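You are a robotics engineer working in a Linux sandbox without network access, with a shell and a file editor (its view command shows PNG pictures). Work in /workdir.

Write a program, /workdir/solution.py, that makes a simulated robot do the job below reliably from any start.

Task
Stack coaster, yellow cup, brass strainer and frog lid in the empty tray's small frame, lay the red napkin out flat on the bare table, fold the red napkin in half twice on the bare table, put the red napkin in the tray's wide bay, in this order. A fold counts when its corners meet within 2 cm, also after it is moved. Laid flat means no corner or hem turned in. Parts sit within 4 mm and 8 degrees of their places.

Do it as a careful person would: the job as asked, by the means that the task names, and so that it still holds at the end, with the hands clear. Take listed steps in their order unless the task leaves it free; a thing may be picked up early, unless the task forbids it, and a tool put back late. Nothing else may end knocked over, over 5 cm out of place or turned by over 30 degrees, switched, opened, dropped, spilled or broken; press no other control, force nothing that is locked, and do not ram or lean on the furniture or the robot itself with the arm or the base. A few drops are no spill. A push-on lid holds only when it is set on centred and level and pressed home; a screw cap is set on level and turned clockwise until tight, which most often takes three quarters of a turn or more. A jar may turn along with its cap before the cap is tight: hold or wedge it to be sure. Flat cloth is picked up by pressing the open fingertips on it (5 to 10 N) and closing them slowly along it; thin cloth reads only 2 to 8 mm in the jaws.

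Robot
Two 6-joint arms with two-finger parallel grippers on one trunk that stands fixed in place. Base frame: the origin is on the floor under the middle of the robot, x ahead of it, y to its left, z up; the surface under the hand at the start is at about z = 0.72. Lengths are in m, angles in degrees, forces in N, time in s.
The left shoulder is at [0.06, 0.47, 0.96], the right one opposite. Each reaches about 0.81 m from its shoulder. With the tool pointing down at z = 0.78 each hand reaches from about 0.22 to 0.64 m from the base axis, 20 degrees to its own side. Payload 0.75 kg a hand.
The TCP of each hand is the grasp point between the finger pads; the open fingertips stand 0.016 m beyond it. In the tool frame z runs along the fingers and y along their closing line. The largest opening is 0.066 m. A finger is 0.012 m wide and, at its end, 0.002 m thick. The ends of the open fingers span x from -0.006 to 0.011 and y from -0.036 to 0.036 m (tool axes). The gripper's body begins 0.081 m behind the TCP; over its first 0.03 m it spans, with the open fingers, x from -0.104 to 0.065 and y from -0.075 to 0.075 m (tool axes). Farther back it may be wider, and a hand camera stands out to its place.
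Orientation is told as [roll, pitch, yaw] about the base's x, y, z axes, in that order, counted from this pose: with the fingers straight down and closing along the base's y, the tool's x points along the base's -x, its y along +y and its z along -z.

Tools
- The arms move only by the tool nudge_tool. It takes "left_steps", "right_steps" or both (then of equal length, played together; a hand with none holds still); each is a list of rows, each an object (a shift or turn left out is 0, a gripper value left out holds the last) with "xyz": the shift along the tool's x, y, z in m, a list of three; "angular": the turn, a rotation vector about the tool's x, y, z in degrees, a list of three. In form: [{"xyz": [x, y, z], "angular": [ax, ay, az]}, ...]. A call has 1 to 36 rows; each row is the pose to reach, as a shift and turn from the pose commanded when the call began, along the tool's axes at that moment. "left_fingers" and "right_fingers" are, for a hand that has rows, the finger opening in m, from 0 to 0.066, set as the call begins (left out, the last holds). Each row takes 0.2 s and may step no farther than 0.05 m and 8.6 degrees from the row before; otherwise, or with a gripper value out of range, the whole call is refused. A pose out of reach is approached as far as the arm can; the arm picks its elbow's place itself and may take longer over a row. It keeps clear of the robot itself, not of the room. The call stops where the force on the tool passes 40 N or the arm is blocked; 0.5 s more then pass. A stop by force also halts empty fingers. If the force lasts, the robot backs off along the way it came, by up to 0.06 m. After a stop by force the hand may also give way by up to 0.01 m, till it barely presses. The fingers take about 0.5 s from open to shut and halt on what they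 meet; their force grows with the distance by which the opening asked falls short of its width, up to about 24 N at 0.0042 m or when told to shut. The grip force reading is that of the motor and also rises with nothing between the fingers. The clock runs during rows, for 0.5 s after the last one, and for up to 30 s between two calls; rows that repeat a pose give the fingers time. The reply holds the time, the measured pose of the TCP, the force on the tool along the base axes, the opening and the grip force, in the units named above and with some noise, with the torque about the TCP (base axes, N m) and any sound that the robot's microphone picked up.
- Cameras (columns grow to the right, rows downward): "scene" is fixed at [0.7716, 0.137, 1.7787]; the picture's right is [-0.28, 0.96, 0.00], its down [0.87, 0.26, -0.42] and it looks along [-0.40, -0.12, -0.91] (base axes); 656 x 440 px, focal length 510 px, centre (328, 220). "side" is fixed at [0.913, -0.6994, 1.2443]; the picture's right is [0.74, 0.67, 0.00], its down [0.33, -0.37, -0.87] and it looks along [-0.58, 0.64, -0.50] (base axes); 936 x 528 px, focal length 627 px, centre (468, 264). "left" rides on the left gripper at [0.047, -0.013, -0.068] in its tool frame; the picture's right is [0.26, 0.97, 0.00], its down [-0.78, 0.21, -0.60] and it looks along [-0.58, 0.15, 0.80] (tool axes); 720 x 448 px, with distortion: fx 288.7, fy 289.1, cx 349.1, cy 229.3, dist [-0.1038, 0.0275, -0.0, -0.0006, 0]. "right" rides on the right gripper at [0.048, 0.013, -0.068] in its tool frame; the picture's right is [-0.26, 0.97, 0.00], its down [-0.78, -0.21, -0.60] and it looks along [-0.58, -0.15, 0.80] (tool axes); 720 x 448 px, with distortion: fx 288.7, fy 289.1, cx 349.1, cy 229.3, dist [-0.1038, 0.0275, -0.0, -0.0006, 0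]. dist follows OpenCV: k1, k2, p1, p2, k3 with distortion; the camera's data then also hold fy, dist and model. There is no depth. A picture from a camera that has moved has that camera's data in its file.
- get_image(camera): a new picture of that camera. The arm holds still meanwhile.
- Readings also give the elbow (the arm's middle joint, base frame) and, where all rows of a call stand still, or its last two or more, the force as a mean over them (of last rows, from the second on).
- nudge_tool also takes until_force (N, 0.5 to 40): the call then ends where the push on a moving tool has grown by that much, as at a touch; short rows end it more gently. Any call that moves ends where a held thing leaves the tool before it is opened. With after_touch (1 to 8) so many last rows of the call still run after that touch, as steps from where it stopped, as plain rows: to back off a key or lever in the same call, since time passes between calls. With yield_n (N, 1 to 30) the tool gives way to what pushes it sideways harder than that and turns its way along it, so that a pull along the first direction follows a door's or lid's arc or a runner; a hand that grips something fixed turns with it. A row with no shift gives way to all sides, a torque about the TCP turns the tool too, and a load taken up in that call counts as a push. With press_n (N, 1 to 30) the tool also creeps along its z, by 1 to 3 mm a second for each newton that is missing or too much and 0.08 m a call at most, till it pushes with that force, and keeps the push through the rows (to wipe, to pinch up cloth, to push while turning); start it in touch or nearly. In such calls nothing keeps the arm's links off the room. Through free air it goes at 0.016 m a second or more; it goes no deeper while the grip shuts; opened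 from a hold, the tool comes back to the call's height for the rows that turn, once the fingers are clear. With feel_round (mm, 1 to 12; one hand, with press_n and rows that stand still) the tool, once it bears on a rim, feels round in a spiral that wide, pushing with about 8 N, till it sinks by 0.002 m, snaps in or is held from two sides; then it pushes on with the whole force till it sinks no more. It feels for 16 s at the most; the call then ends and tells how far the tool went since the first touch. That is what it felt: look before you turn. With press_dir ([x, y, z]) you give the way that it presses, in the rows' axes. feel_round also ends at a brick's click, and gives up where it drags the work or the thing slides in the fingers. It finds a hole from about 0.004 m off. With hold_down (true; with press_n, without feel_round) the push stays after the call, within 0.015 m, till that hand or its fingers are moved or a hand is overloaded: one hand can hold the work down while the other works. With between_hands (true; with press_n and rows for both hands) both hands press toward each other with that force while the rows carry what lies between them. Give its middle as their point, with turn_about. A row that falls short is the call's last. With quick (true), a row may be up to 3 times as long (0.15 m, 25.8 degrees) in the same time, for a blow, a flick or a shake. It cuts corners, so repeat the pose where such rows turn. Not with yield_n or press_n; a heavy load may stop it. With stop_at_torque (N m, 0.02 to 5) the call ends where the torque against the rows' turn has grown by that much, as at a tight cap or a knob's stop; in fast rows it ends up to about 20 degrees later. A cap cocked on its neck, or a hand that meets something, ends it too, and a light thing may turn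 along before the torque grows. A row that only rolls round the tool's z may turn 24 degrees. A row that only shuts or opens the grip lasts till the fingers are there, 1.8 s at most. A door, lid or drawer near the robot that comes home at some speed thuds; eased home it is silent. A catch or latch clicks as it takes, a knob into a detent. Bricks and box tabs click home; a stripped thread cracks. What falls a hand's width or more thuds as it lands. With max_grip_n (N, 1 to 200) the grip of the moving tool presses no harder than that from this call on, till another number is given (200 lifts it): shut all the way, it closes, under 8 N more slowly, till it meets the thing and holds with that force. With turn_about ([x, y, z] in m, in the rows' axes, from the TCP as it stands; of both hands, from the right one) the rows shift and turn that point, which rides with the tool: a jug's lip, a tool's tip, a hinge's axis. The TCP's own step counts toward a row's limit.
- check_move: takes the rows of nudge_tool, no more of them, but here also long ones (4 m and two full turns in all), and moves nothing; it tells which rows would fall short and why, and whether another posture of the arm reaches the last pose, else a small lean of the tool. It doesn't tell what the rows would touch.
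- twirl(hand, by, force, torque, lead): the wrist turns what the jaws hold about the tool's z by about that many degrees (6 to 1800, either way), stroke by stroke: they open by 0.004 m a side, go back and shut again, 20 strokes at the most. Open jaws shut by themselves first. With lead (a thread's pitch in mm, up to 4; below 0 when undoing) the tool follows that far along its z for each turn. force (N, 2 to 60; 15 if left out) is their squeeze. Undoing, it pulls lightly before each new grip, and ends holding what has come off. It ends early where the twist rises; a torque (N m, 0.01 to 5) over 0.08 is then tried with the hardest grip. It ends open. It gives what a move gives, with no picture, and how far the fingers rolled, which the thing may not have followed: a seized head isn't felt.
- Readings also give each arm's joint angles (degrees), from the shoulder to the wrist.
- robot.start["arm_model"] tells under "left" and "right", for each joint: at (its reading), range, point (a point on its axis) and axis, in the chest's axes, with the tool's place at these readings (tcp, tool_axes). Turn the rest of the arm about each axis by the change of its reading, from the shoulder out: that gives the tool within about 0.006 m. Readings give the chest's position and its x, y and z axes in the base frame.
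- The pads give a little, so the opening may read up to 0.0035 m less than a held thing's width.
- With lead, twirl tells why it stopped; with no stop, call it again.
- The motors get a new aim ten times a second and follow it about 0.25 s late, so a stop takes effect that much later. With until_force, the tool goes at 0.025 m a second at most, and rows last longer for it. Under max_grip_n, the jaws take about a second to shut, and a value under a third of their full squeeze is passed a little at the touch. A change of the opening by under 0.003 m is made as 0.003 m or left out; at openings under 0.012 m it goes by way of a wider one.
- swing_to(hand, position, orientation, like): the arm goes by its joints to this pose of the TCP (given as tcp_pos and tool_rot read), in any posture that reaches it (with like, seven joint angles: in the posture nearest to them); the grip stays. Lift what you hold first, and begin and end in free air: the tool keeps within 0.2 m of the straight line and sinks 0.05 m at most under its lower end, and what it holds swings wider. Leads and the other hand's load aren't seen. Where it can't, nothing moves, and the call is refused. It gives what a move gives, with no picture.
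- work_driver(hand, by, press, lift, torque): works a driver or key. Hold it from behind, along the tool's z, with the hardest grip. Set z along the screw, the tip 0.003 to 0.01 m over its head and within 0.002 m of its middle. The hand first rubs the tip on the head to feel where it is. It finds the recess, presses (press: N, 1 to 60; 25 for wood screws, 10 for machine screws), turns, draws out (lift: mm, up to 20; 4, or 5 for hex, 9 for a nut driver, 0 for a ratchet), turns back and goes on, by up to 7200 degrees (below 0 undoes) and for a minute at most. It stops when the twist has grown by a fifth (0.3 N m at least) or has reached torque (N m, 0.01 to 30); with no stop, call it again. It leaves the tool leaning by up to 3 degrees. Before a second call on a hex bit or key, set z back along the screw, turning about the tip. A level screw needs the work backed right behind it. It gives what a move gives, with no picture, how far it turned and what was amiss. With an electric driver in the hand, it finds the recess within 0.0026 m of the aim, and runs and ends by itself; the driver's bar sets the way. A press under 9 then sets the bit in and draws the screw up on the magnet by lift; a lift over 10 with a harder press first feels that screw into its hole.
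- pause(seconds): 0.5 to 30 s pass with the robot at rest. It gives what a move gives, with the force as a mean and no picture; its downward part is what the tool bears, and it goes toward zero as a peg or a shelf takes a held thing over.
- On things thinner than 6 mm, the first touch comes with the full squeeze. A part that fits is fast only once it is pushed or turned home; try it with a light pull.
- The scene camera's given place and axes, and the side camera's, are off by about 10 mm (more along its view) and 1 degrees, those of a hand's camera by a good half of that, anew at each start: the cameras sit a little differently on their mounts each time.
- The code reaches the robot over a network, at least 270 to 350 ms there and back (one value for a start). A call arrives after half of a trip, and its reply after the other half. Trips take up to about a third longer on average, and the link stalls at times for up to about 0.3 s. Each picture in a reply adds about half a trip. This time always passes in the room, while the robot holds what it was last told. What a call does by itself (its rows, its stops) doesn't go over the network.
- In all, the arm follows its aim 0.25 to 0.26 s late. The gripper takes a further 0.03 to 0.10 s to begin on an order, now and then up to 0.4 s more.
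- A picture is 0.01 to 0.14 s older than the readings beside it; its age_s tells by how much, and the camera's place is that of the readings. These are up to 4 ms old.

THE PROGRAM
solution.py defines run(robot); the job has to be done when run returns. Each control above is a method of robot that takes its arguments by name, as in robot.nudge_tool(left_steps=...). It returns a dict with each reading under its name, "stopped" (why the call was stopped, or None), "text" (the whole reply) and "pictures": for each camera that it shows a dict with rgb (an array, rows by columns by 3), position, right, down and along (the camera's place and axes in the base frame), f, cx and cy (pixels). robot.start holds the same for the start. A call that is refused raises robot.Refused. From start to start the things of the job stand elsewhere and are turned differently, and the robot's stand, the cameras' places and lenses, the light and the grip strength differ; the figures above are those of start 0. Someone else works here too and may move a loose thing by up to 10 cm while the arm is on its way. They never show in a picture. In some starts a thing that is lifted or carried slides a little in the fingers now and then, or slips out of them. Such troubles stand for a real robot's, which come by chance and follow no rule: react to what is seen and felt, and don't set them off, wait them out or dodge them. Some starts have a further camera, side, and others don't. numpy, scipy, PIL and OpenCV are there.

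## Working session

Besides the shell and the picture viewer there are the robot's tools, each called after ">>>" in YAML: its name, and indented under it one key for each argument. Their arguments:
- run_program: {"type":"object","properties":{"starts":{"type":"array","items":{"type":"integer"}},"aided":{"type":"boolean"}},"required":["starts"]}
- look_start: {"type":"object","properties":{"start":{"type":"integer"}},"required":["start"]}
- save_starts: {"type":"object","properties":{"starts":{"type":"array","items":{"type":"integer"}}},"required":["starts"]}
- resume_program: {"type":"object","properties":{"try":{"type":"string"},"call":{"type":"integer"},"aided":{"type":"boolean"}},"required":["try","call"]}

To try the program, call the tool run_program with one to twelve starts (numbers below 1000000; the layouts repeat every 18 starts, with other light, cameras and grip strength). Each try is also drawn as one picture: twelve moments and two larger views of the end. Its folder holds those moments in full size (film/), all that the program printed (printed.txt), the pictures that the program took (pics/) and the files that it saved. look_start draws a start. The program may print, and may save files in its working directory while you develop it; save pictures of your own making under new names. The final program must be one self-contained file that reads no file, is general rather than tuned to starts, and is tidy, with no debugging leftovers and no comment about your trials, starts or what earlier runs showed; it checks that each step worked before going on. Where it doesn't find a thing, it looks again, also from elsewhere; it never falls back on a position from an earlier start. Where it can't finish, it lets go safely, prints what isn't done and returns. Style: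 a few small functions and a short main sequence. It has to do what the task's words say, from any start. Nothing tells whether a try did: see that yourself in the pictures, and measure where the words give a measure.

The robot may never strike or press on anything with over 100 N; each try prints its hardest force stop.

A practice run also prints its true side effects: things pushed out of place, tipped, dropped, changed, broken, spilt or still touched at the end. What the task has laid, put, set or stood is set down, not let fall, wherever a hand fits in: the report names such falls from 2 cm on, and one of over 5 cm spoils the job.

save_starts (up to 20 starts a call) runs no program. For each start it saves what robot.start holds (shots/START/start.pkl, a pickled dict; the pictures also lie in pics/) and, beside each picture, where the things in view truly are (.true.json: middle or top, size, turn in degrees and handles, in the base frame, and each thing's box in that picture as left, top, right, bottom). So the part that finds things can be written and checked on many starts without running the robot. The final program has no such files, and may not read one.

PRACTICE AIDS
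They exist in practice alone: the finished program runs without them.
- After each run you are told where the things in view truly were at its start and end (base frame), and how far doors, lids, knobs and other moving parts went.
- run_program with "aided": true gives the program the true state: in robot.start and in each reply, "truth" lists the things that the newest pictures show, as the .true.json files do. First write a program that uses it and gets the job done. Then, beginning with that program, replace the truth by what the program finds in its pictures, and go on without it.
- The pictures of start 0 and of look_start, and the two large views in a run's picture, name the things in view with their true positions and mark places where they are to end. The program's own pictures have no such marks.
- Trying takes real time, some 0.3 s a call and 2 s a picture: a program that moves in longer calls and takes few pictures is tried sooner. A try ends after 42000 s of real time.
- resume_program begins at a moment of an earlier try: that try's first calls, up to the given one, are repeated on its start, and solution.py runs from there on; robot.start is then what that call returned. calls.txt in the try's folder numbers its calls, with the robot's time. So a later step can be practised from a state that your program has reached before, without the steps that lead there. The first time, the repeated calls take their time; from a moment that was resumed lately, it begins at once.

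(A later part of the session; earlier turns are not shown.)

View /workdir/tmp/v.png

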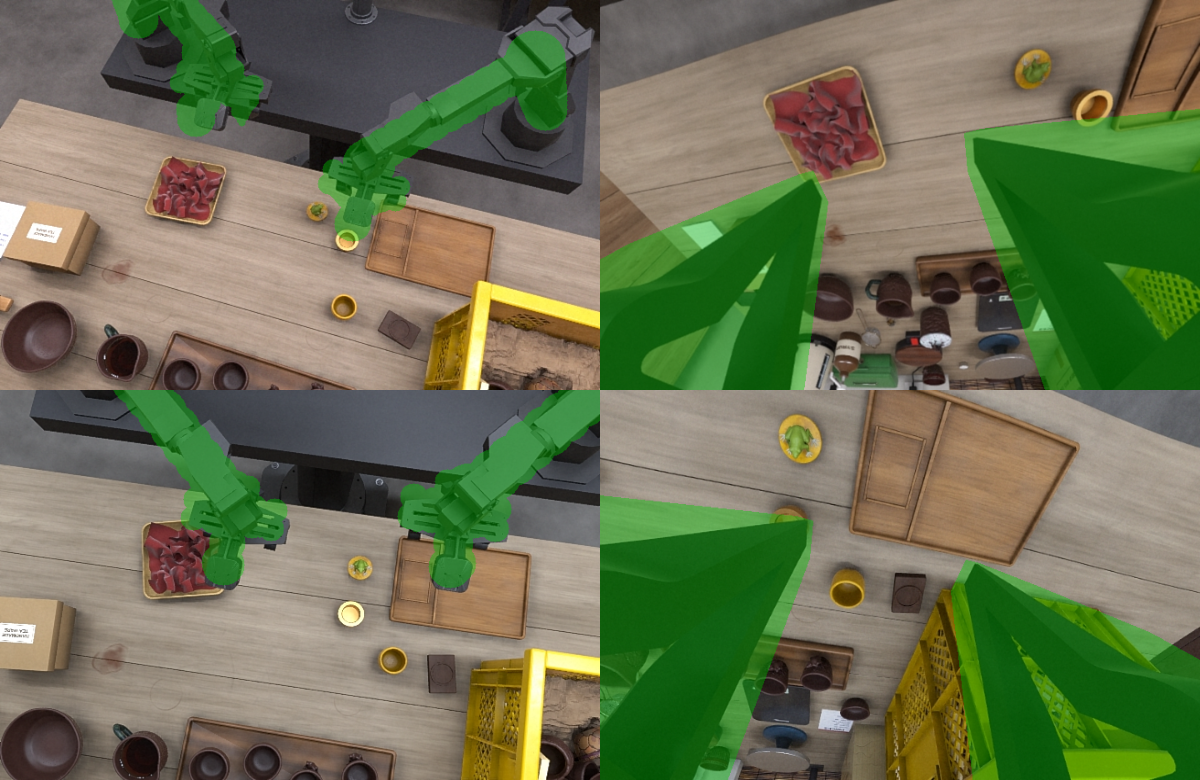

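```bash
cd /workdir && ls src dev tmp | head -100
```

```text
dev:
cam.py
col.py
fit0.py
fit1.py
fit2.py
fric.py
hooks.py
kin.py
q.txt
sfm.py
x1.py
x2.py
x3.py
x4.py
x5.py
x6.py
x7.py

src:
a_base.py
b1_room.py
b2_robot.py
c_vision.py

tmp:
c.png
c2.png
cr.py
crop.py
crops.py
lay.py
lib.py
m0.png
m1.png
m2.png
mont.py
o.txt
plat.py
shape.pkl
t.py
t1.py
v.png
zoom.py
```

```bash
cd /workdir && cat src/a_base.py src/b1_room.py src/b2_robot.py
```

```text
"""Stacks a guest tea set in its tray, then lays out, folds and stows the napkin.

The scene camera finds things and checks each step; the hand cameras calibrate the arms
and measure close up. A hand's pose is that of the point between its fingertips.
Lengths are in metres and angles in degrees unless a comment says otherwise.
"""
import copy

import cv2
import numpy as np
from scipy import ndimage
from scipy.optimize import least_squares
from scipy.spatial.transform import Rotation

TABLE = 0.72                 # height of the table top
TIP = 0.016                  # fingertips beyond the TCP
OPEN = 0.066                 # largest finger opening
UP = np.array([0.0, 0.0, 1.0])


class Trouble(Exception):
    """A step that could not be done."""


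# ---------------------------------------------------------------- geometry

def turn(vector):
    """Rotation matrix of a rotation vector in radians."""
    return cv2.Rodrigues(np.asarray(vector, float))[0]


def frame(rotation=np.eye(3), position=(0, 0, 0)):
    pose = np.eye(4)
    pose[:3, :3], pose[:3, 3] = rotation, position
    return pose


def level(position, yaw=0.0):
    return frame(turn(UP * np.radians(yaw)), position)


def hand_pose(tip, yaw=0.0, lean=0.0):
    """Fingers down, closing across the heading yaw and leaning toward it."""
    return level(tip, yaw) @ frame(turn([0, -np.radians(lean), 0]) @ np.diag([-1.0, 1, -1]))


def shifted(pose, by):
    return frame(position=by) @ pose


def nudged(pose, change):
    """The pose after a shift and a turn (radians) about its own origin."""
    return frame(turn(change[3:]) @ pose[:3, :3], pose[:3, 3] + change[:3])


def apply(pose, points):
    return np.asarray(points) @ pose[:3, :3].T + pose[:3, 3]


def gap(a, b):
    """Shift and rotation vector (radians) from pose a to pose b, in base axes."""
    return b[:3, 3] - a[:3, 3], Rotation.from_matrix(b[:3, :3] @ a[:3, :3].T).as_rotvec()


def between(a, b, share):
    shift, spin = gap(a, b)
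    return frame(turn(spin * share) @ a[:3, :3], a[:3, 3] + shift * share)


def norm(v):
    return np.linalg.norm(v, axis=-1)


def dot(a, b):
    return np.sum(a * b, axis=-1)


def unit(v):
    return v / (norm(v)[..., None] + 1e-12)


def heading(v):
    return np.degrees(np.arctan2(v[1], v[0]))


def toward(yaw):
    return np.array([np.cos(np.radians(yaw)), np.sin(np.radians(yaw)), 0.0])


def wrap(angle, period=360):
    return (angle + period / 2) % period - period / 2


def at_height(point, height):
    return np.array([point[0], point[1], TABLE + height])




# ---------------------------------------------------------------- keeping clear

def hand_balls():
    """Balls that enclose a hand, fingers first: x, y, z and radius in its frame, and the side it opens to."""
    fingers = [(0, side * r / 2, -back, r, side) for back, r in ((.03, .009), (.055, .015), (.08, .021))
               for side in (-1, 1)]
    rail = [(x, y, -.11, .017, 0) for x in (-.015, .015) for y in (-.06, -.03, 0, .03, .06)]
    camera = [(x, y, -.093, .016, 0) for x in (.04, .053) for y in (-.012, .012)]
    rest = [(-.05, 0, -.125, .025, 0), (-.085, 0, -.125, .028, 0), (-.085, 0, -.15, .025, 0),
            (0, 0, -.15, .04, 0), (0, 0, -.19, .04, 0)]
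    return np.array(fingers + rail + camera + rest)


class Room:
    """What the arms must keep clear of, and how far poses fail to."""

    BALLS = hand_balls()
    RADII = np.r_[BALLS[:, 3], [.04] * 5]
    MARGIN = 0.007

    def __init__(self):
        self.boxes = {}
        self.put("platform", [-.04, 0, .81], [.2, .62, .035])

    def put(self, name, middle, half, yaw=0.0):
        self.boxes[name] = (level(middle, yaw), np.array(half))

    def arm_strain(self, arm, poses, width):
        """For a stack of poses: the centres of the arm's balls, and by how much each limit is passed."""
        elbow, wrist, angles = arm.posture(poses)
        local = self.BALLS[:, :3] + np.outer(self.BALLS[:, 4], [0, width / 2, 0])
        hand = np.einsum("nij,kj->nki", poses[:, :3, :3], local) + poses[:, None, :3, 3]
        balls = np.hstack([hand, wrist[:, None] + (elbow - wrist)[:, None] * np.linspace(0, 1, 5)[:, None]])
        span = norm(wrist - arm.shoulder)[:, None]
        over = [span - 0.57, 0.2 - span, (np.abs(angles) - [150, 118, 165]) / 500, (18 - angles[:, 1:2]) / 500,
                (TABLE + self.MARGIN + self.RADII - balls[..., 2])[:, 6:]]
        for pose, half in self.boxes.values():
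            beyond = np.abs((balls - pose[:3, 3]) @ pose[:3, :3]) - half
            over.append(self.RADII + self.MARGIN - norm(np.maximum(beyond, 0)) - np.minimum(beyond.max(-1), 0))
        return balls, np.hstack(over)

    def strain(self, poses, widths):
        """By how much each limit is passed, for stacks of poses of one or both arms."""
        parts = [self.arm_strain(arm, poses[arm], widths[arm]) for arm in poses]
        over = [part[1] for part in parts]
        if len(parts) == 2:
            apart = norm(parts[0][0][:, :, None] - parts[1][0][:, None]) - self.RADII - self.RADII[:, None]
            over.append(1.5 * self.MARGIN - apart.min(-1))
        return np.maximum(np.hstack(over), 0)

    def ease(self, goals, widths, give, change=None):
        """Poses near the goals that pass no limit, the change that leads to them and the strain left.

        give tells, for each arm that may yield, how readily it does: the shift, then the turns
        about its heading, its closing line and the vertical.
        """
        scale = np.concatenate([np.r_[[g[0]] * 3, np.radians(g[1:])] for g in give.values()])
        last = np.zeros(len(scale)) if change is None else change
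        change, probes = last, np.vstack([np.zeros(len(scale)), np.eye(len(scale)) * 0.01])

        def varied(changes):
            poses = {arm: np.repeat(goal[None], len(changes), 0) for arm, goal in goals.items()}
            for arm, part in zip(give, np.split(changes * scale, len(give), 1)):
                axes = level([0, 0, 0], heading(goals[arm][:3, 1]) - 90)[:3, :3]
                tilt, spin = (Rotation.from_rotvec(part[:, 3:] * share @ axes.T) for share in ([1, 1, 0], [0, 0, 1]))
                poses[arm][:, :3, :3] = (spin * tilt).as_matrix() @ goals[arm][:3, :3]
                poses[arm][:, :3, 3] += part[:, :3]
            return poses

        for count in range(30):
            over = self.strain(varied(change + probes), widths) / 0.001
            slope = (over[1:] - over[0]) / 0.01
            step = np.linalg.solve(slope @ slope.T + np.eye(len(scale)), -slope @ over[0] - change + 0.5 * last)
            if norm(step) < 0.01:
                break
            change = change + step / max(1, norm(step) / (0.5 * 0.85 ** count))
        poses = varied(change[None])
        return {arm: poses[arm][0] for arm in give}, change, self.strain(poses, widths).max()


# ---------------------------------------------------------------- the robot

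# How readily a hand yields, as Room.ease takes it.
FREE = (0.01, 15, 15, 15)    # empty, in the air
HELD = (0, 15, 20, 15)       # with cloth in its fingers
LEVEL = (0, 0, 15, 4)        # both fingertips at one height


class Arm:
    """Kinematics of one arm, with its lag and the errors that its readings do not show."""

    JOINTS = [0, 1, 3, 4, 5, 6]
    # Spread of the errors: joint zeros (radians), base shift, camera shift and turn.
    SPREAD = np.array([.012, .008, .008, .04, .04, .05] + [.006] * 3 + [.004] * 3 + [.008] * 3)
    # How far friction lets each joint trail its command.
    PLAY = np.radians([.25, .7, .45, .2, .3, .25])

    def __init__(self, side, start):
        model, chest = start["arm_model"][side], np.array(start["chest position"])
        self.side = side
        self.zero = np.radians(model["at"])[self.JOINTS]
        self.limits = np.radians(model["range"])[self.JOINTS]
        self.points = np.array(model["point"])[self.JOINTS] + chest
        self.axes = unit(np.array(model["axis"])[self.JOINTS])
        tool = Rotation.from_matrix(np.array(model["tool_axes"]).T).as_matrix()
        self.tool = frame(tool, model["tcp"] + chest) @ frame(position=UP * TIP)
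        self.shoulder = self.points[1]
        self.error, self.wood = np.zeros(len(self.SPREAD)), None
        self.note(start)
        self.sent, self.play = self.joints, np.zeros(6)

    def note(self, reply):
        angles = Rotation.from_euler("xyz", reply[self.side + "_tool_rot"], degrees=True)
        tcp = frame(angles.as_matrix() @ np.diag([-1.0, 1, -1]), reply[self.side + "_tcp_pos"])
        self.read = tcp @ frame(position=UP * TIP)
        self.joints = self.solve(self.read, np.radians(reply[self.side + "_joint angles"])[self.JOINTS])[0]
        self.width = reply[self.side + "_grip_width"]

    def chain(self, joints):
        """The hand's pose, and a point and the axis of each joint."""
        pose, points, axes = np.eye(4), [], []
        for point, axis, angle in zip(self.points, self.axes, joints - self.zero):
            points.append(apply(pose, point))
            axes.append(pose[:3, :3] @ axis)
            spin = turn(axis * angle)
            pose = pose @ frame(spin, point - spin @ point)
        return pose @ self.tool, np.array(points), np.array(axes)

    def solve(self, pose, joints):
        """Joint angles near the given ones for a pose, and how far they miss it."""
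        for _ in range(25):
            now, points, axes = self.chain(joints)
            miss = np.concatenate(gap(now, pose))
            if norm(miss) < 2e-5:
                break
            slope = np.hstack([np.cross(axes, now[:3, 3] - points), axes]).T
            step = slope.T @ np.linalg.solve(slope @ slope.T + 1e-4 * np.eye(6), miss)
            joints = np.clip(joints + step / max(1, 2 * norm(step)), *self.limits.T)
        return joints, norm(miss)

    def posture(self, poses):
        """For a stack of hand poses: elbows, wrists, and the wrist's swing, bend and roll in degrees."""
        fingers = poses[:, :3, 2]
        wrist = poses[:, :3, 3] - 0.216 * fingers
        span = norm(wrist - self.shoulder)[:, None]
        out = (wrist - self.shoulder) / span
        hinge = unit(np.cross(UP, out))
        along = (span ** 2 + 0.306 ** 2 - 0.3 ** 2) / (2 * span)
        elbow = self.shoulder + out * along + np.cross(out, hinge) * np.sqrt(np.maximum(0.306 ** 2 - along ** 2, 0))
        fore = unit(wrist - elbow)
        axis = unit(np.cross(fore, fingers))
        swing = np.arctan2(dot(np.cross(hinge, axis), fore), dot(hinge, axis))
        roll = np.arctan2(dot(np.cross(axis, poses[:, :3, 1]), fingers), dot(axis, poses[:, :3, 1]))
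        return elbow, wrist, np.degrees([swing, np.arccos(np.clip(dot(fore, fingers), -1, 1)), roll]).T

    def true_pose(self, joints, error):
        return shifted(self.chain(joints + error[:6])[0], error[6:9])

    @property
    def pose(self):
        return self.true_pose(self.joints, self.error)

    @property
    def tip(self):
        return self.pose[:3, 3]

    def outline(self):
        """Centres and radii of balls that cover the whole arm."""
        elbow, wrist, _ = self.posture(self.pose[None])
        links = np.vstack([np.linspace(wrist[0], elbow[0], 12), np.linspace(elbow[0], self.shoulder, 10)])
        hand = Room.BALLS[:, :3] + np.outer(Room.BALLS[:, 4], [0, self.width / 2, 0])
        tips = [(0, side * self.width / 2, -back) for side in (-1, 1) for back in (.005, .017, .042)]
        return (np.vstack([apply(self.pose, np.vstack([hand, tips])), links]),
                np.r_[Room.BALLS[:, 3], [.005, .007, .012] * 2, [.03] * 12, [.045] * 10])

    def lead(self, poses):
        """Joint commands that take the hand truly through the poses, and their share of play."""
        joints, anchor, play, out = self.joints, self.joints, self.play, []
        for pose in poses:
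            joints = self.solve(shifted(pose, -self.error[6:9]), joints + self.error[:6])[0] - self.error[:6]
            moved = np.abs(joints - anchor) > 0.001
            play = np.where(moved, self.PLAY * np.sign(joints - anchor), play)
            anchor = np.where(moved, joints, anchor)
            out.append((anchor + play, play))
        return out

    def row(self, joints):
        """The step from the last command to these joint angles, as nudge_tool takes it."""
        step = np.linalg.inv(self.chain(self.sent)[0]) @ self.chain(joints)[0]
        step = frame(position=UP * TIP) @ step @ frame(position=-UP * TIP)
        return {"xyz": step[:3, 3].tolist(),
                "angular": Rotation.from_matrix(step[:3, :3]).as_rotvec(degrees=True).tolist()}


class Rig:
    """Both arms and the cameras."""

    def __init__(self, robot):
        self.robot = robot
        self.left, self.right = Arm("left", robot.start), Arm("right", robot.start)
        self.arms = (self.left, self.right)
        self.room = Room()

    def ease(self, stations, give, grip=None, alone=False):
        """The stations, changed so as to keep clear and in reach, and the worst strain that is left."""
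        eased, change, worst = [], None, 0.0
        widths = {arm: arm.width if grip is None or arm not in stations[0] else grip for arm in self.arms}
        for goals in stations:
            others = {} if alone else {arm: arm.pose for arm in self.arms}
            poses, change, strain = self.room.ease({**others, **goals}, widths, {arm: give for arm in goals}, change)
            eased.append(poses)
            worst = max(worst, strain)
        return eased, worst

    def steer(self, *stations, give=HELD, **options):
        """A move on which the hands turn aside as far as they must."""
        way = fill([{arm: arm.pose for arm in stations[0]}, *stations], 0.04, 12)
        way, strain = self.ease(way, give, options.get("grip"))
        if strain > Room.MARGIN:
            raise Trouble("no clear way for the arms")
        return self.move(*way, **options)

    def move(self, *stations, speed=0.14, grip=None, free=True, **options):
        """Takes the hands through stations, each a pose for every moving arm. True unless stopped.

        What a free move misses, the next one makes up for; not so where a touch may hold it back.
        """
        arms = list(stations[0])
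        dense = fill([{arm: arm.pose for arm in arms}, *stations], 0.2 * speed, 5.0)
        plans = {arm: arm.lead([station[arm] for station in dense]) for arm in arms}
        for first in range(0, len(dense), 36):
            part = {arm: plan[first:first + 36] for arm, plan in plans.items()}
            if not self.send({arm: [arm.row(q) for q, _ in plan] for arm, plan in part.items()}, grip, options):
                return False
            for arm, plan in part.items():
                arm.sent, arm.play = plan[-1]
        for arm in arms:
            if free:
                arm.sent = arm.joints + arm.play
        return True

    def send(self, rows, grip, options):
        call = dict(options)
        for arm in rows:
            call[arm.side + "_steps"] = rows[arm]
            if grip is not None:
                call[arm.side + "_fingers"] = float(grip)
        reply = self.robot.nudge_tool(**call)
        short = bool(reply["stopped"]) or "out of reach" in reply["text"]
        for arm in self.arms:
            arm.note(reply)
            if arm in rows and (short or "press_n" in options):
                arm.sent = arm.joints + arm.play
        return not short

    def settle(self, goals, within=0.001, tries=3):
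        """Repeats the move until the hands stand at their goals."""
        for _ in range(tries):
            if all(norm(arm.tip - goal[:3, 3]) < within for arm, goal in goals.items()):
                break
            self.move(goals, speed=0.05)

    def stay(self, arms, rows=1, grip=None, **options):
        self.send({arm: [{"xyz": [0, 0, 0]}] * rows for arm in arms}, grip, options)

    def press(self, arm, force, rows, grip=None):
        self.stay([arm], rows, grip, press_n=force, press_dir=(-arm.pose[2, :3]).tolist())


def fill(stations, shift, spin):
    """The stations after the first, with more between them so that no step exceeds shift or spin."""
    dense = []
    for last, goals in zip(stations, stations[1:]):
        gaps = [gap(last[arm], goals[arm]) for arm in goals]
        count = max(1, int(np.ceil(max(max(norm(s) / shift, np.degrees(norm(r)) / spin) for s, r in gaps))))
        dense += [{arm: between(last[arm], goals[arm], (k + 1) / count) for arm in goals} for k in range(count)]
    return dense
```

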